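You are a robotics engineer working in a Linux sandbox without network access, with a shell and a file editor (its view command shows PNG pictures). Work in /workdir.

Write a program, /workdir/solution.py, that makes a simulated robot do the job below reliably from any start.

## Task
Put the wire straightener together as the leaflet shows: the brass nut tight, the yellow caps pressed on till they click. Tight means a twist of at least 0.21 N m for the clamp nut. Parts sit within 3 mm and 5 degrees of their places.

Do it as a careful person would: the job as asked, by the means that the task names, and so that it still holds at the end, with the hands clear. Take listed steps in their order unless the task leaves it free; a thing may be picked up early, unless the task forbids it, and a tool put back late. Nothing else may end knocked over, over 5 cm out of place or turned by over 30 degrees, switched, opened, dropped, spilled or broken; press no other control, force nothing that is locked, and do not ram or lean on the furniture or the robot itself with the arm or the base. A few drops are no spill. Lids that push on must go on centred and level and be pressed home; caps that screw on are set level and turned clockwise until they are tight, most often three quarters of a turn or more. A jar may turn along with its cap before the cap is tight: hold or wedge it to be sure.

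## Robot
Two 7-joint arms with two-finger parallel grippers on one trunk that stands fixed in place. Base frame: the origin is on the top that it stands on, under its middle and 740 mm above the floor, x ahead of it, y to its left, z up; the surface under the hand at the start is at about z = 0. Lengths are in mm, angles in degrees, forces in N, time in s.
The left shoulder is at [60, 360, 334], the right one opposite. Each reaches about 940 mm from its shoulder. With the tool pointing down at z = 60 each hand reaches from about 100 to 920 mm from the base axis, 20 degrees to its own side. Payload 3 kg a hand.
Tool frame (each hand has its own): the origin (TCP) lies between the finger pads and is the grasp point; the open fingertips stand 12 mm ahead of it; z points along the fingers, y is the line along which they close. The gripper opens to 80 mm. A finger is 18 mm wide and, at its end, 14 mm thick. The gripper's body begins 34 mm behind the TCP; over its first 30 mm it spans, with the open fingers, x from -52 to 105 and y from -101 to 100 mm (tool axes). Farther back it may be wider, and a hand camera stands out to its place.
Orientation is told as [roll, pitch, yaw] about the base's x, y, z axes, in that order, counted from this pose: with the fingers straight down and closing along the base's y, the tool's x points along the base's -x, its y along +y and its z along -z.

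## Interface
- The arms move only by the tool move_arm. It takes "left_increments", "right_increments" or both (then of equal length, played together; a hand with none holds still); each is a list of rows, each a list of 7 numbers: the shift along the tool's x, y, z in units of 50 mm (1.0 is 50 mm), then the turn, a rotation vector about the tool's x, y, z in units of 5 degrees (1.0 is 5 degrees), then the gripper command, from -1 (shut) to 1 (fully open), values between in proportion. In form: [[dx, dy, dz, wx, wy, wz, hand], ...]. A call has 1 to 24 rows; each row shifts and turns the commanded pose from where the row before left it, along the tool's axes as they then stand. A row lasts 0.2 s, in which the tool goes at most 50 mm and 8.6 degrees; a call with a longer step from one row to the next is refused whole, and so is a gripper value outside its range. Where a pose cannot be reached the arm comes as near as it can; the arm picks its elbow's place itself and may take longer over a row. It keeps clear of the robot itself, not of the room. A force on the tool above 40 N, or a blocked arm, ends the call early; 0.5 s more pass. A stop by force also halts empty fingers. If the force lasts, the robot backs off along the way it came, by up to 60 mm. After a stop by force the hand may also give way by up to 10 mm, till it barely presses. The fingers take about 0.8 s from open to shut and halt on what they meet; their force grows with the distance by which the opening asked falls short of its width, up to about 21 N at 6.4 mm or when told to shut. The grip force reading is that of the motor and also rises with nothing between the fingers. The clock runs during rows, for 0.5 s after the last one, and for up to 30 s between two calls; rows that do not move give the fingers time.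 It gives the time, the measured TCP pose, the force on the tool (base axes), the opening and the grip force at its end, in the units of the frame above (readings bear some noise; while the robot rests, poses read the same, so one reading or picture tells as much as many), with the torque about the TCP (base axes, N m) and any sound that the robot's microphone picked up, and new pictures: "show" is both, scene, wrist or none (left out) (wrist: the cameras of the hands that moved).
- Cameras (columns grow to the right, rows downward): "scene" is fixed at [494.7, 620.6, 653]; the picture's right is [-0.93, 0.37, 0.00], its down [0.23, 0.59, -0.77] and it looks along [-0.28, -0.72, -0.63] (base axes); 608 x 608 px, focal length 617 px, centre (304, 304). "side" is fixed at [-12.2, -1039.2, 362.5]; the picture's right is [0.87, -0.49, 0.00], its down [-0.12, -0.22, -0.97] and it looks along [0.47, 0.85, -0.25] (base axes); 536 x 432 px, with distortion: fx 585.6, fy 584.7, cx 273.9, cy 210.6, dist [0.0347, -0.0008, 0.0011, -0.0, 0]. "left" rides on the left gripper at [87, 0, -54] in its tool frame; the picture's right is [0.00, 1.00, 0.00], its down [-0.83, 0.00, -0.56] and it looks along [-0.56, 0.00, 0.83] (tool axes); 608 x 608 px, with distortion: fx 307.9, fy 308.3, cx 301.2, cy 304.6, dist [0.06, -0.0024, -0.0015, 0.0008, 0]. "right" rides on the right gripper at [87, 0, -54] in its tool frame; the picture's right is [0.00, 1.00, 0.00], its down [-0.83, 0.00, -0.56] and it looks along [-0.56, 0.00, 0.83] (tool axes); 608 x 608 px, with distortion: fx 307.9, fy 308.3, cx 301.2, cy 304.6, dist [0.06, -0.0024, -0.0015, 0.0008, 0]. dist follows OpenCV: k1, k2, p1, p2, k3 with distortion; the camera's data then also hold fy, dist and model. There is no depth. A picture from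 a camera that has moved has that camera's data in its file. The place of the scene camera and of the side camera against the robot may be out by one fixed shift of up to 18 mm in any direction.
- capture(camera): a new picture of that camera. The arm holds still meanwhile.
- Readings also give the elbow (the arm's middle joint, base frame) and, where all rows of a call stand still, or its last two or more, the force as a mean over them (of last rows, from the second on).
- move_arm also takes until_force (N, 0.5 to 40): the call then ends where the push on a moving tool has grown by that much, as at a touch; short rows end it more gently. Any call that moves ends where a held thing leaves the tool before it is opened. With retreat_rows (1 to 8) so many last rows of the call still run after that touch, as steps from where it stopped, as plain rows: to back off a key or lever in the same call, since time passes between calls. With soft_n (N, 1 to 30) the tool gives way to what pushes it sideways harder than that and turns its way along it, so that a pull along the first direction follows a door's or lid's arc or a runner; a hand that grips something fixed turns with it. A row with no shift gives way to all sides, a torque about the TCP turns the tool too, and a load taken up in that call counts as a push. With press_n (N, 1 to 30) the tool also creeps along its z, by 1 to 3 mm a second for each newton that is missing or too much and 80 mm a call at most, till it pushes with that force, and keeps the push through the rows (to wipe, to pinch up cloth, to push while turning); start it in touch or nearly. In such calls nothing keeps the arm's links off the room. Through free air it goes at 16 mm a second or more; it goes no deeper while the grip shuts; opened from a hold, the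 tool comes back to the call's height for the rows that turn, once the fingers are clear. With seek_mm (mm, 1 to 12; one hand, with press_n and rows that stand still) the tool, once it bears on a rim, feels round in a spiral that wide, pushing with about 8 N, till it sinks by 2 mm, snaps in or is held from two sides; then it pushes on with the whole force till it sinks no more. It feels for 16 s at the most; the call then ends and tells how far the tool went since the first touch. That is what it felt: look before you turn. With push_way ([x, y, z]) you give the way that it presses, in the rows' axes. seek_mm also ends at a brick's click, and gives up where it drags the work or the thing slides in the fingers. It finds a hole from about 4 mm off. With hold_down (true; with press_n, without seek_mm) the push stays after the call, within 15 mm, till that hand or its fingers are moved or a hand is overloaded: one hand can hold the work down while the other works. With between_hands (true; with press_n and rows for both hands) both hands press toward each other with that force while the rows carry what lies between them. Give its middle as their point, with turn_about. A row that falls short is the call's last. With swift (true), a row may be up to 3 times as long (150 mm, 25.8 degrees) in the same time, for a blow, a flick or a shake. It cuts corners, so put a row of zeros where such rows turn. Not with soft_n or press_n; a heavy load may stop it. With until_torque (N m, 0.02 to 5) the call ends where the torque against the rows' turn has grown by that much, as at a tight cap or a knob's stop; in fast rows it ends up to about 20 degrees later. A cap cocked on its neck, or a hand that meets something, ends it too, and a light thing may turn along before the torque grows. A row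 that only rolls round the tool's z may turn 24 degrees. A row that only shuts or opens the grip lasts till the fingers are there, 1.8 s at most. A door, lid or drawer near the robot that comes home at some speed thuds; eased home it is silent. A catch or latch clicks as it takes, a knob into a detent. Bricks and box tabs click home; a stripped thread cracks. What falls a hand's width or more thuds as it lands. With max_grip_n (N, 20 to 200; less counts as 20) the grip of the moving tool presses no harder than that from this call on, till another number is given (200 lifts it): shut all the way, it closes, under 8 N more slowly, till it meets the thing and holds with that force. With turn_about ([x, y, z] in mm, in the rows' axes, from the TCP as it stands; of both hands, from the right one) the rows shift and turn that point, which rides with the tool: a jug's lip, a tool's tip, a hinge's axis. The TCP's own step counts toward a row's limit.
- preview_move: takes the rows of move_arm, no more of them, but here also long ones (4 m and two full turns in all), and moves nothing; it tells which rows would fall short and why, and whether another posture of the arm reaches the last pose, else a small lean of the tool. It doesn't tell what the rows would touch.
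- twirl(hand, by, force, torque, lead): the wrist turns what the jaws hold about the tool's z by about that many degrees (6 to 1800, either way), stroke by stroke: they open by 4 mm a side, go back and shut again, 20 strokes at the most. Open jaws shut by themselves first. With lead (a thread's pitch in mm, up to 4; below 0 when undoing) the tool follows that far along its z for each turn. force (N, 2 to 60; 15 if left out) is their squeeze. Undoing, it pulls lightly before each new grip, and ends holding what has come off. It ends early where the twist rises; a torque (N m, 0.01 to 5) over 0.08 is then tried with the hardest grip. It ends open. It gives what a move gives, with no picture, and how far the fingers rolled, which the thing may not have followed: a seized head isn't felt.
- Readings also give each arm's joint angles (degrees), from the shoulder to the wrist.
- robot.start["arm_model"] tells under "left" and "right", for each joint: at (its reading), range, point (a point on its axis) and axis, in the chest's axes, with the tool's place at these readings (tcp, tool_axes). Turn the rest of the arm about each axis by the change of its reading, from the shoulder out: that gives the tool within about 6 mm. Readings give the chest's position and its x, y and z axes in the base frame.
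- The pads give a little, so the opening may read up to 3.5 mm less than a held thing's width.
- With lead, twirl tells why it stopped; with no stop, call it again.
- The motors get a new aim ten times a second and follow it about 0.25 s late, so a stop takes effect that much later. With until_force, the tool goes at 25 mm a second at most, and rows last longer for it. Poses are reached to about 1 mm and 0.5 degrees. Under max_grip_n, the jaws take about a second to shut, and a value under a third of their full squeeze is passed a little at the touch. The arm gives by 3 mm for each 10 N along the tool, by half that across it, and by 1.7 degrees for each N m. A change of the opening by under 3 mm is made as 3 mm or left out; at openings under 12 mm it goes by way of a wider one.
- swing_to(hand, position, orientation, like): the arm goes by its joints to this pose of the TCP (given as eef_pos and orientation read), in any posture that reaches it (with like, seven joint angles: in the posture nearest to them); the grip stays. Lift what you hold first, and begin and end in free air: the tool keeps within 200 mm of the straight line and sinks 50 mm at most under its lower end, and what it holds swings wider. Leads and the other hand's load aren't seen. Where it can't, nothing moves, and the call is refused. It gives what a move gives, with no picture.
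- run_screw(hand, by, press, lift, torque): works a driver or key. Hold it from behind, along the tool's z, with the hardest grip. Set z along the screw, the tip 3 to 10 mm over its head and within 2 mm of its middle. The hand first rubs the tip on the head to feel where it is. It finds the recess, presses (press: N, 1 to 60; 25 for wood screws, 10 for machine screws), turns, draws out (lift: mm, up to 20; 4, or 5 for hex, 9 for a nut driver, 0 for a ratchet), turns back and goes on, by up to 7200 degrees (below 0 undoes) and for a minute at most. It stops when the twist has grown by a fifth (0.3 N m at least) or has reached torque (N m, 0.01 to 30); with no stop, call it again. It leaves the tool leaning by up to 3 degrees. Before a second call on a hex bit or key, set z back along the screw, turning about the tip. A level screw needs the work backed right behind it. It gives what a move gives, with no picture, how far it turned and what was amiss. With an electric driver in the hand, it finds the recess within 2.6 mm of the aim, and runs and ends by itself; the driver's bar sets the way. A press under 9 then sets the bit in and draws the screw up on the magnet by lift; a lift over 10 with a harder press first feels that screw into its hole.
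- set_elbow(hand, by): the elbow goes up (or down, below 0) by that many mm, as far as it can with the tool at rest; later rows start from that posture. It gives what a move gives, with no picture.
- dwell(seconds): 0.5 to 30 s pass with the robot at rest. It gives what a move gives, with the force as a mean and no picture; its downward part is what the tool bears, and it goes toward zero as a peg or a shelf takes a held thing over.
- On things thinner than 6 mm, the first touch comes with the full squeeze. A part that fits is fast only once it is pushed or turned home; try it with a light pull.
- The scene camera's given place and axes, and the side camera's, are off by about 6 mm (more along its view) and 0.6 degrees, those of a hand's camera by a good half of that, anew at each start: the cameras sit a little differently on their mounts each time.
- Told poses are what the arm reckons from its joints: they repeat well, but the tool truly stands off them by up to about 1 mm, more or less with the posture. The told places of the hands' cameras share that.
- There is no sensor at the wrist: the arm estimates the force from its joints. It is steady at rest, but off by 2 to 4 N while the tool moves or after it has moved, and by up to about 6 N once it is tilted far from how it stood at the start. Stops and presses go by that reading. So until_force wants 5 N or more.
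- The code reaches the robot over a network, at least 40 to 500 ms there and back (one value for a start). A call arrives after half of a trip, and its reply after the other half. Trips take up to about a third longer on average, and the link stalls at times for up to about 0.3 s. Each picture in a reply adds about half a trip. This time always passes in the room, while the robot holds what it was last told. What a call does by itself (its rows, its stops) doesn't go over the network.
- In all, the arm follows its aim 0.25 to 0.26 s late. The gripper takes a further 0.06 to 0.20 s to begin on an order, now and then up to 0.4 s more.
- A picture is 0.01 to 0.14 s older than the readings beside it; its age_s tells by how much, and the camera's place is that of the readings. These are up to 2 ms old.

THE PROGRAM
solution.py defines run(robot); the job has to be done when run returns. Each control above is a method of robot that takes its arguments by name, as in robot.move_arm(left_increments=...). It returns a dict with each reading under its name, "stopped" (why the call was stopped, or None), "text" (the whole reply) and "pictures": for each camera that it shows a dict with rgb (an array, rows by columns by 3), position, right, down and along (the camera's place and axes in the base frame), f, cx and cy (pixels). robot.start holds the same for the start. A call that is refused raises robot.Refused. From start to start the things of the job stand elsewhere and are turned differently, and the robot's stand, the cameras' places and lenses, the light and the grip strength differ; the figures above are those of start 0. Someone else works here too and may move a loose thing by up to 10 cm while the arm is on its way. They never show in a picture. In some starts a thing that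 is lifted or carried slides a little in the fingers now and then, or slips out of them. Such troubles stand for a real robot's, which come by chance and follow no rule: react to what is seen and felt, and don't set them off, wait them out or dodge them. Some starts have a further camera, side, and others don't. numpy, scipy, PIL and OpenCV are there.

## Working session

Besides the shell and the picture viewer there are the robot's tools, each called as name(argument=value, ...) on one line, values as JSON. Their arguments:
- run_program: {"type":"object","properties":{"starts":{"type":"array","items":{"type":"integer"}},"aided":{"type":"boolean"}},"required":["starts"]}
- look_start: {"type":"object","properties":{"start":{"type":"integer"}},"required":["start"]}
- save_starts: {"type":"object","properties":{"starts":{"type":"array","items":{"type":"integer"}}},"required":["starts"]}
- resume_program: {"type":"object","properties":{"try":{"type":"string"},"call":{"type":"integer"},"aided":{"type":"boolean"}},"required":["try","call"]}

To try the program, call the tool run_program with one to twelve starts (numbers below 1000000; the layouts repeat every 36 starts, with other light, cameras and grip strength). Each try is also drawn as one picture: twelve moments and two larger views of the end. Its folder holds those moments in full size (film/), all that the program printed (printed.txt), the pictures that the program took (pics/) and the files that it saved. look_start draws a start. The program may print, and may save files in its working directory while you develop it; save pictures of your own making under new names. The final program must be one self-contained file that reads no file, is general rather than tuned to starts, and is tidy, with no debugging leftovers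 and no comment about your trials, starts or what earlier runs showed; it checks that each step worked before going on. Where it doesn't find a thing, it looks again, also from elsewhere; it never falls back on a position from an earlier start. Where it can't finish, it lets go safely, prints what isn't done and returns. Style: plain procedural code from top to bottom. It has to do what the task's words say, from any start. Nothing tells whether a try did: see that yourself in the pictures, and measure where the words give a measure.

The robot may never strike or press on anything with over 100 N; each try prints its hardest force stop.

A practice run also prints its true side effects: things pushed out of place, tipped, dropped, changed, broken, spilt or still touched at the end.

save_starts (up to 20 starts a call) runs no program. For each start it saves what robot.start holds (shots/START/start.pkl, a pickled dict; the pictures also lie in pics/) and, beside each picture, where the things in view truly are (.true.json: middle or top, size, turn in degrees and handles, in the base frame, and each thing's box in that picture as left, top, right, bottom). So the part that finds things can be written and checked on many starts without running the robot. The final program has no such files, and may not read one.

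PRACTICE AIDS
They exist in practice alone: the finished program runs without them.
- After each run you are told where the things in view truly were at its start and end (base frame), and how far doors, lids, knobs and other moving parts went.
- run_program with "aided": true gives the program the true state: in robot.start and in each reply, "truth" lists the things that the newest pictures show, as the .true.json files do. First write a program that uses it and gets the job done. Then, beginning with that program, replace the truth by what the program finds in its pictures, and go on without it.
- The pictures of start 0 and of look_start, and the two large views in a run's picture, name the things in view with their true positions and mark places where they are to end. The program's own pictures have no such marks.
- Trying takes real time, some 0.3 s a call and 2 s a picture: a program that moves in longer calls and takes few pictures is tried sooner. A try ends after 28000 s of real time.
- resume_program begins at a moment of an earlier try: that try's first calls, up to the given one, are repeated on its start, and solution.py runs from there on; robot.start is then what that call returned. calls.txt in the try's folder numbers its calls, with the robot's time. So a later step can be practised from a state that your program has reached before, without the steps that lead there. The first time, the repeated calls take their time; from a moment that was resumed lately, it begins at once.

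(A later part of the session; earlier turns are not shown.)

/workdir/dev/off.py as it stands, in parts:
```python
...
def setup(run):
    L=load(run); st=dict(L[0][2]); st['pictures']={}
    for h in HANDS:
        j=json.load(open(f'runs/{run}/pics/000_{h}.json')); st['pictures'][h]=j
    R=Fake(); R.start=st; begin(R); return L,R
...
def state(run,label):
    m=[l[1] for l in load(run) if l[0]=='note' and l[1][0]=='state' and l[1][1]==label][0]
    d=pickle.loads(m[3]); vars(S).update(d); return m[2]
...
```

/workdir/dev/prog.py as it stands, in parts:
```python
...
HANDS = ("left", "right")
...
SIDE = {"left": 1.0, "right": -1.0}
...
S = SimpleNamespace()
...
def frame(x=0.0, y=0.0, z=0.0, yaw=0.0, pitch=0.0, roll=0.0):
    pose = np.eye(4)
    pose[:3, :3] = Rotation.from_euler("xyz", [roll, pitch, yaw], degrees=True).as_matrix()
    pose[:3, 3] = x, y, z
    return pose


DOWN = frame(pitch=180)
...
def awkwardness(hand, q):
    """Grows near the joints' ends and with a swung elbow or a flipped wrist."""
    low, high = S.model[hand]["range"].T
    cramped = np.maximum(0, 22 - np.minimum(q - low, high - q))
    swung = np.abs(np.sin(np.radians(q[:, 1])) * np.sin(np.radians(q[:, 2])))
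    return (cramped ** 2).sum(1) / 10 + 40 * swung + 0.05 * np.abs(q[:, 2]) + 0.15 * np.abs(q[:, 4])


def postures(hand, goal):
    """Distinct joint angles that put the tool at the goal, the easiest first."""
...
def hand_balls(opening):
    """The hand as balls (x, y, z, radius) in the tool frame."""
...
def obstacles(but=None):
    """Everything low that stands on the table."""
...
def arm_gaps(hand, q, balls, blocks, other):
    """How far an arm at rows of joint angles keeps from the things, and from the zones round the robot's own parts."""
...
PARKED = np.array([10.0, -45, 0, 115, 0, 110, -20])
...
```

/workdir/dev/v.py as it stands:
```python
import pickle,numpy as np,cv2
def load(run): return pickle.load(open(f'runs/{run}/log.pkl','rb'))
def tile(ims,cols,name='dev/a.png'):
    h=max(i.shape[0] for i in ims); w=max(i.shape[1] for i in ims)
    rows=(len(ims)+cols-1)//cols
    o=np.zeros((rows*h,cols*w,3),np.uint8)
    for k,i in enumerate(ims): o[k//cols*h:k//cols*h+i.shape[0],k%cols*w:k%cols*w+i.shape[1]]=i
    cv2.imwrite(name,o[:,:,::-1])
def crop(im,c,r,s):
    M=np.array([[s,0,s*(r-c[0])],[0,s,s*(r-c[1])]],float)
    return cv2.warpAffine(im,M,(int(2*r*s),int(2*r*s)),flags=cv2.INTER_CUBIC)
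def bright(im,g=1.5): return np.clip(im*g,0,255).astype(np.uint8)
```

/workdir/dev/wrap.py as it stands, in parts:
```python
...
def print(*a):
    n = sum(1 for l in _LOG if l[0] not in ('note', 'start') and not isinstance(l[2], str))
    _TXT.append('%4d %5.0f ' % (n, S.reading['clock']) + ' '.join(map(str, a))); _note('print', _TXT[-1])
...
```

```bash
cd /workdir && cat src/90_run.py; cat dev/build.py dev/ed.py dev/verdict.py dev/off.py dev/resume.py dev/fix.py
```

```text
# ---------------------------------------------------------------- the job

def all_found():
    return not any(map(missing, COUNT))


def look_round(hand, place, least=0):
    """Takes stock round a place: from so many sides nearby, or from higher up till no part is missing."""
    views = []
    for yaw, tilt in ((0, 0), (80, 0), (-80, 0), (0, 30), (70, 30), (-70, 30)):
        goal = frame(*place[:2, 3], 0, pitch=tilt) @ frame(yaw=yaw) @ frame(-30, 0, 150 if least else 250) @ DOWN
        for eye in (hand, OTHER[hand]):
            if (len(views) < least if least else not all_found()) and go_to(eye, goal):
                hand = eye
                views.append(look(hand))
                take_stock(views[-1])
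                break
    print('    looked round', len(views), {k: missing(k) for k in COUNT if missing(k)}) #D
    return views


def note_stray(views):
    """Measures a missing part that these pictures show askew or on the plate, roughly, from four sides."""
    for kind in filter(missing, COUNT):
        lump = carve(views, kind, (40, -640, 8), (680, 640, 60), 7, 2)
        if lump is not None:
            middle = lump.mean(0)
            print('    suspect', kind, middle.round(), len(lump)) #D
            lump = carve(look_round(views[-1].hand, frame(*middle), 4), kind, middle - 80, middle + 80, 2.5, 3)
        if lump is not None and missing(kind) and len(lump) > 100:
            heights = body(new_part(kind, np.eye(4)))[:, 2]
            x, y, z = lump.mean(0) - [0, 0, (heights.min() + heights.max()) / 2]
            S.loose.append(new_part(kind, frame(x, y, max(z, 0)), lump=lump))
            print('    stray', kind, lump.mean(0).round(), np.ptp(lump, axis=0), len(lump)) #D


def find_again(hand):
    """Looks for what has been moved or has fallen, and at each such part from two sides."""
    known, view = list(S.loose), look(hand)
    take_stock(view)
    views = [view] + look_round(hand, view.tool)
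    for part in [p for p in S.loose if all(p is not k for k in known)]:
        views += look_round(hand, part.pose, 2)
        print('    found', part.kind, part.lie, part.pose[:3, 3].round(), round(yaw_of(part.pose)), round(part.score, 2)) #D
    note_stray(views)
    S.refuted = []


def search(kind):
    """Looks all over the table and the plate for a part of this kind."""
    views = []
    for hand in HANDS:
        views += sweep(hand, SWEEP + WIDER_SWEEP, lambda: not missing(kind))
    if missing(kind):
        note_stray(views + look_round(HANDS[0], S.plate))


def empty_hand(part):
    """Frees the hand after a mishap; what is still in it is put on a free place or, failing that, set down below."""
    hand = part.hand
    play(hand, np.zeros((4, 6)))
    part.width = max(width(hand), 10)
    if not set_aside(part):
        if holding(part):
            _mark('trouble') #D
            move(hand, raised(tool_pose(hand), 12 - tool_pose(hand)[2, 3]), 4, until_force=6)
        print('  LOST', part.kind, tool_pose(hand)[:3, 3].round(), width(hand)) #D
        let_go(part)
        set_jaws(hand, 60)
        _mark('lost%d' % sum('LOST' in l for l in _TXT)) #D


def install(kind, seat):
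    """Fits a part of this kind on its seat, moving or turning it first where that is needed; tells whether it did."""
    S.shunned, S.wariness = [], 2.0
    for attempt in range(14):
        S.whim = min(15.0 * attempt, 60.0)
        if not any(part.kind == kind for part in S.loose):
            search(kind)
        if not any(part.kind == kind for part in S.loose):
            _mark('notfound') #D
            return False
        plan = make_plan(kind, seat)
        if plan is None:
            print('  no plan') #D
            _mark('noplan') #D
            if S.wariness <= -2:
                return False
            S.shunned, S.wariness = [], -2.0
            continue
        hand, part = plan.hand, plan.part
        print('  plan', part.kind, 'stray' if is_stray(part) else part.lie, hand, round(plan.cost), part.pose[:3, 3].round(), 'lean', round(np.degrees(np.arccos(min(1, -plan.grip.pose[2, 2])))), 'w', round(plan.grip.width), round(plan.take.opening), 'z', round(plan.take.line[0][2, 3]), '' if plan.seat else plan.put.line[0][:2, 3].round()) #D
        if take(plan):
            if not plan.seat:
                put_down(part, plan.put)
            elif bring_to_seat(part, seat, plan.put) and make_fast(part, seat):
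                S.fitted.append(new_part(kind, S.plate @ seat))
                return True
        if S.held:
            empty_hand(part)
        S.loose = [p for p in S.loose if not is_stray(p)]
        if not all_found():
            find_again(hand)
    return False


def begin(robot):
    S.robot, S.reading = robot, robot.start
    S.model = {h: {k: np.array(v) for k, v in robot.start["arm_model"][h].items()} for h in HANDS}
    S.chest = np.array(robot.start["chest position"], float)
    S.opening = {h: 80.0 for h in HANDS}
    S.mount = {h: told_mount(h) for h in HANDS}
    S.tint = {}
    S.random, S.whim, S.wariness = np.random.default_rng(0), 0.0, 2.0
    S.plate = S.leaflet = None
    S.loose, S.held, S.fitted = [], [], []
    S.clicked, S.shunned, S.refuted = False, [], []


def assemble(first=0):
    for number, (kind, seat) in list(enumerate(STEPS))[first:]:
        _mark('step%d' % number) #D
        if not install(kind, frame(*seat)):
            return f"the {kind} could not be fitted; {len(STEPS) - number} parts are not in place"
    return None


def run(robot):
    begin(robot)
    trouble = survey() or assemble()
    for hand in HANDS:
        park(hand)
    print(f"Not done: {trouble}." if trouble else "The wire straightener is assembled.")
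import sys,glob,re
src=''.join(open(f).read() for f in sorted(glob.glob('src/*.py')))
clean=''.join(l for l in src.splitlines(True) if not l.rstrip().endswith('#D'))
open('dev/prog.py','w').write(src+'\ndef _note(*a): pass\ndef _mark(*a): pass\n')
if len(sys.argv)>1:
    extra=''.join(open(f).read() for f in sys.argv[2:])
    open('solution.py','w').write(src+'\n'+extra+open('dev/wrap.py').read())
else: open('solution.py','w').write(clean.rstrip()+'\n')
compile(open('solution.py').read(),'solution.py','exec')
def sub(f,a,b):
    f='src/'+f; s=open(f).read(); assert s.count(a)==1,(f,a[:60],s.count(a)); open(f,'w').write(s.replace(a,b))
def fn(f,name,new):
    """replace the top-level function by new text"""
    import re
    f='src/'+f; s=open(f).read(); m=re.search(r'^def %s\(.*?(?=\n\n\n|\Z)'%name,s,re.S|re.M); assert m,name
    tail=s[m.end():]; open(f,'w').write(s[:m.start()]+new.strip('\n')+(tail if tail else '\n'))
"""short account of each start of a run, from dbg.txt"""
import sys,glob,re
for d in sorted(glob.glob('runs/%s_start*'%sys.argv[1]),key=lambda d:int(d.split('start')[1])):
    try: L=open(d+'/dbg.txt').read().splitlines()
    except OSError: print(d,'no dbg'); continue
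    c=lambda w:sum(w in l for l in L)
    lost=[l.split('LOST')[1].split()[0] for l in L if 'LOST' in l]
    print(d[5:],L[-1].strip()[:90],'| plans',c('  plan '),'relays',c('  put '),'lost',lost,'short',c('fell short'),'notas',c('not as thought'),'noroom',c('no room'),'noplan',c('no plan'),'barred',c('way barred'),'seek',c('  seek'),'pushed',c('pushed'))
import sys; sys.path.insert(0,'dev')
import pickle, glob, json, time
from v import *
from prog import *
import prog
np.set_printoptions(precision=2,suppress=True,linewidth=170)
class Fake:
    pass
def unpng(p):
    q=dict(p); q['rgb']=cv2.imdecode(p['png'],1); return q
def setup(run):
    L=load(run); st=dict(L[0][2]); st['pictures']={}
    for h in HANDS:
        j=json.load(open(f'runs/{run}/pics/000_{h}.json')); st['pictures'][h]=j
    R=Fake(); R.start=st; begin(R); return L,R
def views(run):
    L,R=setup(run); out=[]; notes=[]
    for i,(name,kw,r) in enumerate(L[1:],1):
        if name=='note': notes.append(kw); continue
        if name=='capture':
            h=kw['camera']
            if h not in HANDS: continue
            R.capture=lambda camera,r=r:{'pictures':{camera:unpng(r['pictures'][camera])}}
            v=look(h); v.i=i; v.reading=S.reading; v.notes=notes; notes=[]; out.append(v)
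        elif isinstance(r,dict) and 'left_eef_pos' in r: S.reading=r
    return out
def truth(run):
    n=int(run.split('start')[1])%36
    return pickle.load(open('dev/lay.pkl','rb'))[n]
def img(v,mask=False):
    im=np.clip(v.rgb,0,255).astype(np.uint8).copy()
    if mask:
        c,_=cv2.findContours(v.hidden,cv2.RETR_LIST,cv2.CHAIN_APPROX_NONE); cv2.drawContours(im,c,-1,(255,0,0),1)
    return im
def draw(v,items,s=1,box=None,mask=False,reach=2):
    im=img(v,mask); U=[]
    if s!=1: im=cv2.resize(im,None,fx=s,fy=s,interpolation=cv2.INTER_CUBIC)
    for shape,pose in items:
        if isinstance(shape,str): shape=SHAPES[shape]
        P,N,E=find_edges(v,shape,pose,reach); u=project(v,apply(pose,P)); U.append(u)
        ok=np.abs(((u-E)*N).sum(1))<1
        for z,o in zip((u+.5)*s,ok): cv2.circle(im,(int(z[0]),int(z[1])),0 if s<3 else 1,(0,255,0) if o else (255,0,255),-1)
    if box:
        c=np.vstack(U).mean(0) if len(np.vstack(U)) else np.array([304,304]); x,y=np.clip(c-box,0,608-2*box).astype(int)*s; im=im[y:y+2*box*s,x:x+2*box*s]
    return im
NAME={'roller slide':'slide','grooved roller':'roller','wire guide':'guide','clamp nut':'nut','stud cap':'cap'}
def tparts(run):
    return [SimpleNamespace(kind=NAME[t['name']],pose=frame(t['centre'][0],t['centre'][1],0,t['yaw']+90*(NAME[t['name']]=='slide'))) for t in truth(run)['things'] if t['name'] in NAME]
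def tleaf(run):
    t=[t for t in truth(run)['things'] if t['name']=='leaflet'][0]
    return frame(*t['centre'][:2],0,t['yaw']+90)@frame(-96.5)
def xyy(p): return None if p is None else np.r_[p[:3,3],yaw_of(p)].round(1)
def state(run,label):
    m=[l[1] for l in load(run) if l[0]=='note' and l[1][0]=='state' and l[1][1]==label][0]
    d=pickle.loads(m[3]); vars(S).update(d); return m[2]
def rviews(run,parent,label):
    """views of a resumed run"""
    L,R=setup('013_start0'); state(parent,label); L=load(run); out=[]
    for i,(name,kw,r) in enumerate(L[1:],1):
        if name=='capture' and kw['camera'] in HANDS:
            R.capture=lambda camera,r=r:{'pictures':{camera:unpng(r['pictures'][camera])}}
            v=look(kw['camera']); v.i=i; v.reading=S.reading; out.append(v)
        elif isinstance(r,dict) and 'left_eef_pos' in r: S.reading=r
    return out
def view_at(run,calls):
    """views of the capture calls with these numbers (as in dbg.txt)"""
    L,R=setup(run); n=0; out={}
    for name,kw,r in L[1:]:
        if name=='note':
            if kw[0]=='state': vars(S).update({k:v for k,v in pickle.loads(kw[3]).items() if k!='reading'})
            continue
        if isinstance(r,str): continue
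        n+=1
        if name=='capture':
            if n in calls and kw['camera'] in HANDS:
                R.capture=lambda camera,r=r:{'pictures':{camera:unpng(r['pictures'][camera])}}
                v=look(kw['camera']); v.reading=S.reading; v.mount=dict(S.mount); v.plate=S.plate; v.fitted=list(S.fitted); v.loose=list(S.loose); out[n]=v
        elif 'left_eef_pos' in r: S.reading=r
        if n>=max(calls): break
    return [out[c] for c in calls]
def use(v): S.reading=v.reading; S.mount=v.mount; S.plate=v.plate; S.fitted=v.fitted; S.loose=v.loose
def rview_all(run,parent):
    """all views of a resumed run, numbered as in dbg.txt, with the state of the parent's survey"""
    L,R=setup(parent); state(parent,'step0'); S.wariness=2
    for p in S.loose: p.lie=UPRIGHT
    n=0; out={}
    for name,kw,r in load(run)[1:]:
        if name=='note' or isinstance(r,str): continue
        n+=1
        if name=='capture' and kw['camera'] in HANDS:
            R.capture=lambda camera,r=r:{'pictures':{camera:unpng(r['pictures'][camera])}}
            v=look(kw['camera']); v.reading=S.reading; out[n]=v
        elif 'left_eef_pos' in r: S.reading=r
    return out
import sys,pickle,base64,zlib,subprocess
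run,label=sys.argv[1:3]
L=pickle.load(open(f'runs/{run}/log.pkl','rb'))
M=[l[1] for l in L if l[0]=='note' and l[1][0]=='state']
m=[m for m in M if m[1]==label]
if not m: print([(m[1],m[2]) for m in M]); sys.exit()
m=m[int(__import__("os").environ.get("K",0))]
open('/tmp/state.py','w').write('_STATE=%r\n'%base64.b64encode(zlib.compress(m[3])))
subprocess.run(['python3','dev/build.py','dbg','/tmp/state.py',*sys.argv[3:]]); off=int(open(f'runs/{run}/calls.txt').read().strip().split('\n')[-1].split()[0])-sum(1 for l in L if l[0] not in('note','start') and not isinstance(l[2],str)); print('call',m[2]+off)
def _fix():
    S.refuted=getattr(S,'refuted',[])
    for p in S.loose+S.fitted+S.held:
        if not hasattr(p,'lump'): p.lump=None
```

```bash
cd /workdir && cat dev/wrap.py dev/txt.py dev/calls.py dev/t23.py dev/t24.py dev/regress.py dev/x3.py; ls runs | tail -30; grep -l "preview" dev/*.py
```

```text
import pickle as _pk, time as _tm, traceback as _tb
_run = run
_LOG = []
class _Spy:
    def __init__(s, r): s.r = r; s.start = r.start; s.Refused = r.Refused
    def __getattr__(s, name):
        def f(**kw):
            try: out = getattr(s.r, name)(**kw)
            except s.r.Refused as e:
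                _LOG.append((name, kw, 'REFUSED ' + str(e))); print('   refused', name, str(e)[:100]); raise
            rec = dict(out); rec['pictures'] = {c: {k: v for k, v in p.items() if k != 'rgb'} | {'png': cv2.imencode('.png', p['rgb'])[1]} for c, p in out['pictures'].items()}
            _LOG.append((name, kw, rec)); return out
        return f
import builtins as _bi
_TXT = []
def print(*a):
    n = sum(1 for l in _LOG if l[0] not in ('note', 'start') and not isinstance(l[2], str))
    _TXT.append('%4d %5.0f ' % (n, S.reading['clock']) + ' '.join(map(str, a))); _note('print', _TXT[-1])
def _note(*a): _LOG.append(('note', a, None))
def _mark(label):
    n = sum(1 for l in _LOG if l[0] not in ('note', 'start') and not isinstance(l[2], str))
    _note('state', label, n, _pk.dumps({k: ({**v, 'pictures': {}} if k == 'reading' else v) for k, v in vars(S).items() if k != 'robot'}))
def _restore(robot):
    import base64, zlib
    vars(S).update(_pk.loads(zlib.decompress(base64.b64decode(_STATE)))); S.robot = robot
def run(robot):
    np.set_printoptions(suppress=True, linewidth=200); t = _tm.time(); c = _tm.process_time()
    _LOG.append(('start', {}, {k: v for k, v in robot.start.items() if k != 'pictures'}))
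    try: _run(_Spy(robot))
    finally:
        _pk.dump(_LOG, open('log.pkl', 'wb')); open('dbg.txt', 'w').write('\n'.join(_TXT) + '\n'); _bi.print(_TXT[-1] if _TXT else '', 'real %.0f s, cpu %.0f s' % (_tm.time() - t, _tm.process_time() - c))
import sys; sys.path.insert(0,'dev')
from v import *
run=sys.argv[1]; want=list(map(int,sys.argv[2:])); n=0
for name,kw,r in load(run)[1:]:
    if name=='note' or isinstance(r,str): continue
    n+=1
    if n in want: print(n,name,{k:v for k,v in kw.items() if 'incr' not in k}); print(r['text'])
import sys; sys.path.insert(0,'dev')
from off import *
run,a,b=sys.argv[1],int(sys.argv[2]),int(sys.argv[3])
L,R=setup(run); n=0
for name,kw,r in L[1:]:
    if name=='note' or isinstance(r,str): continue
    n+=1
    if 'left_eef_pos' not in r: continue
    h=kw.get('hand') or ('left' if 'left_increments' in kw else 'right')
    if a<=n<=b:
        rows=np.array(kw.get(h+'_increments',[[0]*7])); S.reading=r; T=tool_pose(h)
        print(n,name[:5],h[0],len(rows),(rows[:,:3].sum(0)*50).round(1),{k:v for k,v in kw.items() if 'incr' not in k and k not in('hand','like','position','orientation')} or '',r[h+'_eef_pos'],np.round(r[h+'_orientation']).astype(int),'F',r[h+'_wrist_force'],'w',r[h+'_gripper_width'],(r['stopped'] or '')[-60:])
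from off import *
run='033_start42'
L,R=setup(run); state(run,'step0'); S.loose=[]
for P in [(272.5,100),(322.5,50),(322.5,-150),(322.5,-50)]:
  S.plate=frame(*P)
  for hand in HANDS:
    side=SIDE[hand]; print(P,hand)
    for yaw, tilt in ((-80, 25), (-80, 0), (0, 0), (0, -25), (80, 0), (80, 25)):
        o=[]
        for height, aside in ((160, 0), (220, 0), (220, -70), (300, -70)):
            middle = frame(*S.plate[:3, 3]) @ frame(0, side * aside, PLATE_TOP, roll=side * tilt)
            goal=middle @ frame(z=height, yaw=side * yaw) @ DOWN
            qs=[q for q in postures(hand,goal)[:3] if (arm_gaps(hand,q,hand_balls(80),obstacles(),PARKED)>=[10,0]).all()]
            o.append('%3.0f%s'%(awkwardness(hand,qs[0][None])[0],str(qs[0].round().astype(int)) if not o or o[-1]=='-' else '') if qs else '-')
        print('  ',yaw,tilt,*o)
from off import *
run='033_start38'
L=load(run); n=0; caps=[]
for name,kw,r in L[1:]:
    if name=='note' or isinstance(r,str): continue
    n+=1
    if name=='capture' and (620<n<628 or 732<n<792): caps.append(n)
print(caps)
V=view_at(run,caps); ims=[]
for v in V:
    use(v); P=np.array([264,386,17.]) if len(ims)<2 else np.array([335,85,30.]); c=project(v,P); d=depth(v,P)
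    r=(40 if len(ims)<2 else 100)*308/d
    im=bright(img(v),1.4); u=unexplained(v,'guide'); cs,_=cv2.findContours((u>0).astype(np.uint8),cv2.RETR_LIST,cv2.CHAIN_APPROX_NONE)
    if len(ims)>=2: cv2.drawContours(im,cs,-1,(255,0,255),1)
    ims.append(crop(im,c,r,150/r)[:298,:298])
tile(ims,5)
import sys; sys.path.insert(0,'dev')
from off import *
def fixed(d):
    for k in ('loose','fitted','held'):
        for p in d[k]:
            if not hasattr(p,'lie'): p.lie=UPRIGHT
    return d
for run in sys.argv[1:]:
    L,R=setup(run); state(run,'step0'); fixed(vars(S)); n=0; cnt=0; t0=time.time(); out=[]
    for name,kw,r in L[1:]:
        if name=='note':
            if kw[0]=='state': vars(S).update({k:v for k,v in fixed(pickle.loads(kw[3])).items() if k!='reading'})
            continue
        if isinstance(r,str): continue
        n+=1
        if name=='capture' and kw['camera'] in HANDS:
            R.capture=lambda camera,r=r:{'pictures':{camera:unpng(r['pictures'][camera])}}
            v=look(kw['camera']); keep=S.loose; S.loose=[]
            if width(v.hand)>42:
              for s in sightings(v,out_of_sight(v,S.fitted)):
                cnt+=1; d=np.linalg.norm(camera_of(v)[:3,3]-s.pose[:3,3])
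                k=min(tparts(run),key=lambda p:apart(p.pose,s.pose)); e=apart(k.pose,s.pose)
                if s.lie!=UPRIGHT or (e<18 and k.kind!=s.kind): out.append('%d:%s%s/%s e%.0f d%.0f s%.2f'%(n,s.kind,s.lie,k.kind,e,d,s.score))
            S.loose=keep
        elif 'left_eef_pos' in r: S.reading=r
    print(run,cnt,'%.0fs'%(time.time()-t0),*out,sep=' | ')
_bring=bring_to_seat
_R=[]
def bring_to_seat(part, seat, way):
    if not _R: _R.append(np.random.default_rng(int(abs(S.plate[0,3]*1000))))
    r=_R[0]; hand=part.hand
    if r.random()>0.27: return _bring(part, seat, way)
    if not travel(hand, way.q): return False
    for _ in range(30):
        x,y=r.uniform(-85,85),r.uniform(-170,170)
        p=apply(S.plate,np.array([x,y,0.]))
        t=tool_pose(hand); goal=frame(p[0]-t[0,3],p[1]-t[1,3])@t
        line=np.array([t@nudge(step_between(t,goal)*k) for k in np.linspace(0,1,8)])
        path=follow(hand,joints(hand),line)
        if len(path)==8 and (arm_gaps(hand,path,hand_balls(60),obstacles(),joints(OTHER[hand]))>[4,3]).all(): break
    else: return _bring(part, seat, way)
    move(hand,goal)
    print('  DROP',part.kind,round(x),round(y))
    set_jaws(hand,min(80,part.width+6)); set_jaws(hand,0)
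    return False
026_start20
027_start20
028_start20
029_start24
029_start25
029_start26
029_start27
029_start28
029_start29
029_start30
029_start31
029_start32
029_start33
029_start34
029_start35
030_start34
031_start24
032_start24
033_start36
033_start37
033_start38
033_start39
033_start40
033_start41
033_start42
033_start43
033_start44
033_start48
033_start49
033_start50
```

```bash
cd /workdir && python3 - <<'E'
import pickle,glob
n=0
for f in sorted(glob.glob('runs/*/log.pkl')):
    try: L=pickle.load(open(f,'rb'))
    except Exception as e: continue
    for name,kw,r in L:
        if name=='preview_move':
            if n%6==0 and n<60: print(f, r if isinstance(r,str) else r['text'][:500]); print('--')
            n+=1
    if n>60: break
print(n)
E
```

```text
Traceback (most recent call last):
  File "<stdin>", line 6, in <module>
ValueError: too many values to unpack (expected 3)
```

```bash
cd /workdir && python3 - <<'E'
import pickle,glob
n=0
for f in sorted(glob.glob('runs/*/log.pkl')):
    try: L=pickle.load(open(f,'rb'))
    except Exception as e: continue
    for l in L:
        if isinstance(l,tuple) and len(l)==3 and l[0]=='preview_move':
            r=l[2]
            if n%6==0 and n<60: print(f, r if isinstance(r,str) else r['text'][:500]); print('--')
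            n+=1
    if n>60: break
print(n)
E
grep -rh "in reach" runs/*/printed.txt | head -5; grep -h "refused" runs/029*/dbg.txt runs/033*/dbg.txt | cut -c 1-160 | awk '{$1="";$2="";print}' | sort | uniq -c | sort -rn | head -20
```

```text
runs/023_start1/log.pkl every row is in reach
--
runs/023_start1/log.pkl left hand would fall short: row 1 (row 1: the arm would meet the other arm; short by 32.0 mm and 0.0 degrees; no clear posture reaches the last pose from here; it does with the tool turned by [-8.0, 13.0, 0.0] degrees about the base axes)
--
11
{'stopped': None, 'text': 'every row is in reach', 'every row is in reach': '', 'pictures': {}}
   4   177 327 -333 743 [69. 50.  0. 76.  0. 54.  9.] 81 True every row is in reach
   6   179 285 -386 779 [73. 59. -0. 59.  0. 62. 13.] 53 True every row is in reach
   7   179 270 -400 788 [75. 62. -0. 53.  0. 65. 15.] 49 False every row is in reach
   8   179 258 -408 793 [76. 64. -0. 50.  0. 66. 16.] 26 False every row is in reach
     31   refused swing_to it found no way there; nothing moved
```

```bash
cd /workdir && cp -r src dev/src_033 && cat > dev/t26.py <<'E'
from off import *
run='033_start42'
L,R=setup(run); state(run,'step0'); S.loose=[]
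lay=pickle.load(open('dev/lay.pkl','rb'))
Ps=sorted({tuple(np.round([t for t in l['things'] if 'plate' in t['name']][0]['centre'][:2])) for l in (lay.values() if isinstance(lay,dict) else lay)})
print(Ps); print(S.model['left']['range'])
def over(hand, place, height, wrist, tilt=0.0, out=0):
    x, y = place[:2,3] - S.model[hand]["point"][0][:2]
    outward = frame(*place[:2,3], 0, np.degrees(np.arctan2(y, x)), tilt)
    return outward @ frame(out, yaw=SIDE[hand] * wrist) @ frame(0, 0, height) @ DOWN
for P in Ps:
  S.plate=frame(*P)
  for hand in HANDS:
    side=SIDE[hand]; o=[]
    for wrist, tilt in ((-125, 25), (-125, 0), (-45, 0), (-45, 25), (35, 0), (35, 25),(-45,-20)):
        goal=over(hand,S.plate,176,wrist,tilt)
        qs=[q for q in postures(hand,goal)[:3] if (arm_gaps(hand,q,hand_balls(80),obstacles(),PARKED)>=[10,0]).all()]
        o.append('%3.0f/%4.0f'%(awkwardness(hand,qs[0][None])[0],qs[0][6]) if qs else '   -    ')
    print(P,hand[0],*o)
E
OMP_NUM_THREADS=1 python3 dev/t26.py
```

```text
Traceback (most recent call last):
  File "/workdir/dev/t26.py", line 5, in <module>
    Ps=sorted({tuple(np.round([t for t in l['things'] if 'plate' in t['name']][0]['centre'][:2])) for l in (lay.values() if isinstance(lay,dict) else lay)})
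                              ~~~~~~~~~~~~~~~~~~~~~~~~~~~~~~~~~~~~~~~~~~~~~~~~^^^
IndexError: list index out of range
```

```bash
cd /workdir && python3 - <<'E'
import pickle
lay=pickle.load(open('dev/lay.pkl','rb'))
print(type(lay),len(lay))
l=lay[0]; print(l.keys()); 
for t in l['things']: print(t['name'],t['centre'])
for n in range(36): print(n,[ (t['name'],t['centre'][:2]) for t in lay[n]['things'] if t['name'] not in('roller slide','grooved roller','wire guide','clamp nut','stud cap')])
E
```

```text
<class 'dict'> 36
dict_keys(['plate', 'things', 'true'])
roller slide [430.0, -232.0, 19.0]
grooved roller [537.0, 161.0, 8.0]
grooved roller [331.0, 87.0, 8.0]
grooved roller [193.0, 83.0, 8.0]
grooved roller [422.0, -111.0, 8.0]
grooved roller [100.0, 224.0, 8.0]
wire guide [473.0, 61.0, 17.0]
wire guide [416.0, 129.0, 17.0]
clamp nut [539.0, -542.0, 18.0]
stud cap [255.0, -291.0, 8.0]
stud cap [254.0, -469.0, 8.0]
stud cap [402.0, -352.0, 8.0]
stud cap [335.0, -403.0, 8.0]
stud cap [218.0, -191.0, 8.0]
leaflet [616.0, -140.0, 133.0]
0 [('leaflet', [616.0, -140.0])]
1 [('leaflet', [573.0, 134.0])]
2 [('leaflet', [643.0, 128.0])]
3 [('leaflet', [579.0, -27.0]), ('leaflet', [871.0, 100.0])]
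4 [('leaflet', [612.0, -132.0])]
5 [('leaflet', [606.0, 92.0])]
6 [('leaflet', [563.0, 48.0]), ('leaflet', [871.0, 100.0])]
7 [('leaflet', [624.0, 64.0])]
8 [('leaflet', [644.0, -10.0])]
9 [('leaflet', [622.0, 105.0])]
10 [('leaflet', [614.0, -19.0])]
11 [('leaflet', [625.0, 92.0]), ('leaflet', [921.0, 150.0])]
12 [('leaflet', [579.0, 197.0]), ('leaflet', [871.0, 100.0])]
13 [('leaflet', [589.0, 182.0])]
14 [('leaflet', [640.0, 3.0])]
15 [('leaflet', [614.0, 52.0]), ('leaflet', [921.0, 50.0])]
16 [('leaflet', [618.0, -33.0]), ('leaflet', [921.0, -50.0])]
17 [('leaflet', [642.0, 2.0])]
18 [('leaflet', [617.0, -130.0])]
19 [('leaflet', [627.0, -1.0]), ('leaflet', [921.0, 50.0])]
20 [('leaflet', [631.0, -67.0])]
21 [('leaflet', [630.0, 85.0])]
22 [('leaflet', [580.0, -36.0]), ('leaflet', [871.0, 0.0])]
23 [('leaflet', [618.0, -98.0])]
24 [('leaflet', [630.0, -38.0]), ('leaflet', [921.0, -50.0])]
25 [('leaflet', [631.0, 16.0])]
26 [('leaflet', [643.0, -115.0])]
27 [('leaflet', [630.0, -72.0])]
28 [('leaflet', [623.0, -63.0])]
29 [('leaflet', [583.0, 211.0]), ('leaflet', [871.0, 200.0])]
30 [('leaflet', [594.0, -57.0])]
31 [('leaflet', [645.0, -11.0])]
32 [('leaflet', [530.0, -100.0]), ('leaflet', [821.0, -50.0])]
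33 [('leaflet', [635.0, 53.0])]
34 [('leaflet', [608.0, 58.0])]
35 [('leaflet', [617.0, 46.0])]
```

```bash
cd /workdir && sed -i "s/^Ps=.*/Ps=sorted({tuple(np.round(np.ravel(l['plate'])[:2]).astype(int)) for l in lay.values()})/" dev/t26.py && OMP_NUM_THREADS=1 python3 dev/t26.py
```

```text
[(np.int64(224), np.int64(-55)), (np.int64(259), np.int64(91)), (np.int64(260), np.int64(184)), (np.int64(271), np.int64(-98)), (np.int64(273), np.int64(111)), (np.int64(275), np.int64(101)), (np.int64(281), np.int64(0)), (np.int64(298), np.int64(105)), (np.int64(302), np.int64(-34)), (np.int64(302), np.int64(58)), (np.int64(305), np.int64(51)), (np.int64(309), np.int64(-32)), (np.int64(311), np.int64(69)), (np.int64(312), np.int64(59)), (np.int64(313), np.int64(-114)), (np.int64(313), np.int64(-96)), (np.int64(316), np.int64(-61)), (np.int64(318), np.int64(-50)), (np.int64(318), np.int64(155)), (np.int64(319), np.int64(73)), (np.int64(319), np.int64(155)), (np.int64(320), np.int64(52)), (np.int64(324), np.int64(-43)), (np.int64(325), np.int64(-68)), (np.int64(326), np.int64(-70)), (np.int64(326), np.int64(-40)), (np.int64(327), np.int64(-68)), (np.int64(332), np.int64(-26)), (np.int64(333), np.int64(-51)), (np.int64(336), np.int64(50)), (np.int64(337), np.int64(73)), (np.int64(338), np.int64(-160)), (np.int64(338), np.int64(42)), (np.int64(338), np.int64(45)), (np.int64(343), np.int64(27)), (np.int64(345), np.int64(27))]
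[[-164.  164.]
 [ -99.   99.]
 [-164.  164.]
 [   6.  174.]
 [-164.  164.]
 [ -33.  179.]
 [-209.  119.]]
(np.int64(224), np.int64(-55)) l   0/-125   0/-125   0/ -45   0/ -45   0/  35   0/  35  37/ -32
(np.int64(224), np.int64(-55)) r   0/-125  17/-125  17/ -45   0/ -45  17/  35   0/  35  47/ 100
(np.int64(259), np.int64(91)) l   0/-125  23/-125  23/ -45   0/ -45  23/  35   0/  35  60/-193
(np.int64(259), np.int64(91)) r   0/-125   0/-125   0/ -45   0/ -45   0/  35   0/  35  10/ -45
(np.int64(260), np.int64(184)) l   0/-125    -        -       0/ -45    -       0/  35    -    
(np.int64(260), np.int64(184)) r   0/-125   0/-125   0/ -45   0/ -45   0/  35   0/  35   0/ -45
(np.int64(271), np.int64(-98)) l   0/-125   0/-125   0/ -45   0/ -45   0/  35   0/  35   7/ -45
(np.int64(271), np.int64(-98)) r   0/-125  22/-125  22/ -45   0/ -45  22/  35   0/  35  57/ 102
(np.int64(273), np.int64(111)) l   0/-125  27/-125  27/ -45   0/ -45  27/  35   0/  35  65/  61
(np.int64(273), np.int64(111)) r   0/-125   0/-125   0/ -45   0/ -45   0/  35   0/  35   4/ -45
(np.int64(275), np.int64(101)) l   0/-125  22/-125  22/ -45   0/ -45  22/  35   0/  35  57/ 102
(np.int64(275), np.int64(101)) r   0/-125   0/-125   0/ -45   0/ -45   0/  35   0/  35   6/ -45
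(np.int64(281), np.int64(0)) l   0/-125   0/-125   0/ -45   0/ -45   0/  35   0/  35  49/   2
(np.int64(281), np.int64(0)) r   0/-125   0/-125   0/ -45   0/ -45   0/  35   0/  35  49/   2
(np.int64(298), np.int64(105)) l   0/-125  16/-125  16/ -45   0/ -45  16/  35   0/  35  46/ 100
(np.int64(298), np.int64(105)) r   0/-125   0/-125   0/ -45   0/ -45   0/  35   0/  35   2/ -45
(np.int64(302), np.int64(-34)) l   0/-125   0/-125   0/ -45   0/ -45   0/  35   0/  35  25/ -45
(np.int64(302), np.int64(-34)) r   0/-125   1/-125   1/ -45   0/ -45   1/  35   0/  35  61/-195
(np.int64(302), np.int64(58)) l   0/-125   4/-125   4/ -45   0/ -45   4/  35   0/  35  44/-192
(np.int64(302), np.int64(58)) r   0/-125   0/-125   0/ -45   0/ -45   0/  35   0/  35  14/ -45
(np.int64(305), np.int64(51)) l   0/-125   2/-125   2/ -45   0/ -45   2/  35   0/  35  39/-185
(np.int64(305), np.int64(51)) r   0/-125   0/-125   0/ -45   0/ -45   0/  35   0/  35  16/ -45
(np.int64(309), np.int64(-32)) l   0/-125   0/-125   0/ -45   0/ -45   0/  35   0/  35  23/ -45
(np.int64(309), np.int64(-32)) r   0/-125   0/-125   0/ -45   0/ -45   0/  35   0/  35  56/   3
(np.int64(311), np.int64(69)) l   0/-125   4/-125   4/ -45   0/ -45   4/  35   0/  35  42/  65
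(np.int64(311), np.int64(69)) r   0/-125   0/-125   0/ -45   0/ -45   0/  35   0/  35   9/ -45
(np.int64(312), np.int64(59)) l   0/-125   3/-125   3/ -45   0/ -45   3/  35   0/  35  39/-186
(np.int64(312), np.int64(59)) r   0/-125   0/-125   0/ -45   0/ -45   0/  35   0/  35  12/ -45
(np.int64(313), np.int64(-114)) l   0/-125   0/-125   0/ -45   0/ -45   0/  35   0/  35   1/ -45
(np.int64(313), np.int64(-114)) r   0/-125  14/-125  14/ -45   0/ -45  14/  35   0/  35  45/ 100
(np.int64(313), np.int64(-96)) l   0/-125   0/-125   0/ -45   0/ -45   0/  35   0/  35   3/ -45
(np.int64(313), np.int64(-96)) r   0/-125  10/-125  10/ -45   0/ -45  10/  35   0/  35  48/-153
(np.int64(316), np.int64(-61)) l   0/-125   0/-125   0/ -45   0/ -45   0/  35   0/  35  11/ -45
(np.int64(316), np.int64(-61)) r   0/-125   2/-125   2/ -45   0/ -45   2/  35   0/  35  39/-186
(np.int64(318), np.int64(-50)) l   0/-125   0/-125   0/ -45   0/ -45   0/  35   0/  35  14/ -45
(np.int64(318), np.int64(-50)) r   0/-125   1/-125   1/ -45   0/ -45   1/  35   0/  35  50/-192
(np.int64(318), np.int64(155)) l   0/-125  26/-125  26/ -45   0/ -45  26/  35   0/  35  64/ 103
(np.int64(318), np.int64(155)) r   0/-125   0/-125   0/ -45   0/ -45   0/  35   0/  35   0/ -45
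(np.int64(319), np.int64(73)) l   0/-125   4/-125   4/ -45   0/ -45   4/  35   0/  35  44/-192
(np.int64(319), np.int64(73)) r   0/-125   0/-125   0/ -45   0/ -45   0/  35   0/  35   7/ -45
(np.int64(319), np.int64(155)) l   0/-125  25/-125  25/ -45   0/ -45  25/  35   0/  35  63/ 103
(np.int64(319), np.int64(155)) r   0/-125   0/-125   0/ -45   0/ -45   0/  35   0/  35   0/ -45
(np.int64(320), np.int64(52)) l   0/-125   1/-125   1/ -45   0/ -45   1/  35   0/  35  49/-192
(np.int64(320), np.int64(52)) r   0/-125   0/-125   0/ -45   0/ -45   0/  35   0/  35  13/ -45
(np.int64(324), np.int64(-43)) l   0/-125   0/-125   0/ -45   0/ -45   0/  35   0/  35  15/ -45
(np.int64(324), np.int64(-43)) r   0/-125   0/-125   0/ -45   0/ -45   0/  35   0/  35  56/   3
(np.int64(325), np.int64(-68)) l   0/-125   0/-125   0/ -45   0/ -45   0/  35   0/  35   7/ -45
(np.int64(325), np.int64(-68)) r   0/-125   2/-125   2/ -45   0/ -45   2/  35   0/  35  40/-187
(np.int64(326), np.int64(-70)) l   0/-125   0/-125   0/ -45   0/ -45   0/  35   0/  35   6/ -45
(np.int64(326), np.int64(-70)) r   0/-125   2/-125   2/ -45   0/ -45   2/  35   0/  35  39/-186
(np.int64(326), np.int64(-40)) l   0/-125   0/-125   0/ -45   0/ -45   0/  35   0/  35  16/ -45
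(np.int64(326), np.int64(-40)) r   0/-125   0/-125   0/ -45   0/ -45   0/  35   0/  35  53/   0
(np.int64(327), np.int64(-68)) l   0/-125   0/-125   0/ -45   0/ -45   0/  35   0/  35   7/ -45
(np.int64(327), np.int64(-68)) r   0/-125   2/-125   2/ -45   0/ -45   2/  35   0/  35  39/-186
(np.int64(332), np.int64(-26)) l   0/-125   0/-125   0/ -45   0/ -45   0/  35   0/  35  19/ -45
(np.int64(332), np.int64(-26)) r   0/-125   0/-125   0/ -45   0/ -45   0/  35   0/  35  45/ -83
(np.int64(333), np.int64(-51)) l   0/-125   0/-125   0/ -45   0/ -45   0/  35   0/  35  10/ -45
(np.int64(333), np.int64(-51)) r   0/-125   0/-125   0/ -45   0/ -45   0/  35   0/  35  56/   3
(np.int64(336), np.int64(50)) l   0/-125   0/-125   0/ -45   0/ -45   0/  35   0/  35  54/ -91
(np.int64(336), np.int64(50)) r   0/-125   0/-125   0/ -45   0/ -45   0/  35   0/  35  10/ -45
(np.int64(337), np.int64(73)) l   0/-125   2/-125   2/ -45   0/ -45   2/  35   0/  35  40/-187
(np.int64(337), np.int64(73)) r   0/-125   0/-125   0/ -45   0/ -45   0/  35   0/  35   4/ -45
(np.int64(338), np.int64(-160)) l   0/-125   0/-125   0/ -45   0/ -45   0/  35   0/  35   0/ -45
(np.int64(338), np.int64(-160)) r   0/-125  19/-125  19/ -45   0/ -45  19/  35   0/  35  50/ 101
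(np.int64(338), np.int64(42)) l   0/-125   0/-125   0/ -45   0/ -45   0/  35   0/  35  50/   2
(np.int64(338), np.int64(42)) r   0/-125   0/-125   0/ -45   0/ -45   0/  35   0/  35  12/ -45
(np.int64(338), np.int64(45)) l   0/-125   0/-125   0/ -45   0/ -45   0/  35   0/  35  51/  -2
(np.int64(338), np.int64(45)) r   0/-125   0/-125   0/ -45   0/ -45   0/  35   0/  35  11/ -45
(np.int64(343), np.int64(27)) l   0/-125   0/-125   0/ -45   0/ -45   0/  35   0/  35  42/ -14
(np.int64(343), np.int64(27)) r   0/-125   0/-125   0/ -45   0/ -45   0/  35   0/  35  16/ -45
(np.int64(345), np.int64(27)) l   0/-125   0/-125   0/ -45   0/ -45   0/  35   0/  35  41/ -15
(np.int64(345), np.int64(27)) r   0/-125   0/-125   0/ -45   0/ -45   0/  35   0/  35  15/ -45
```

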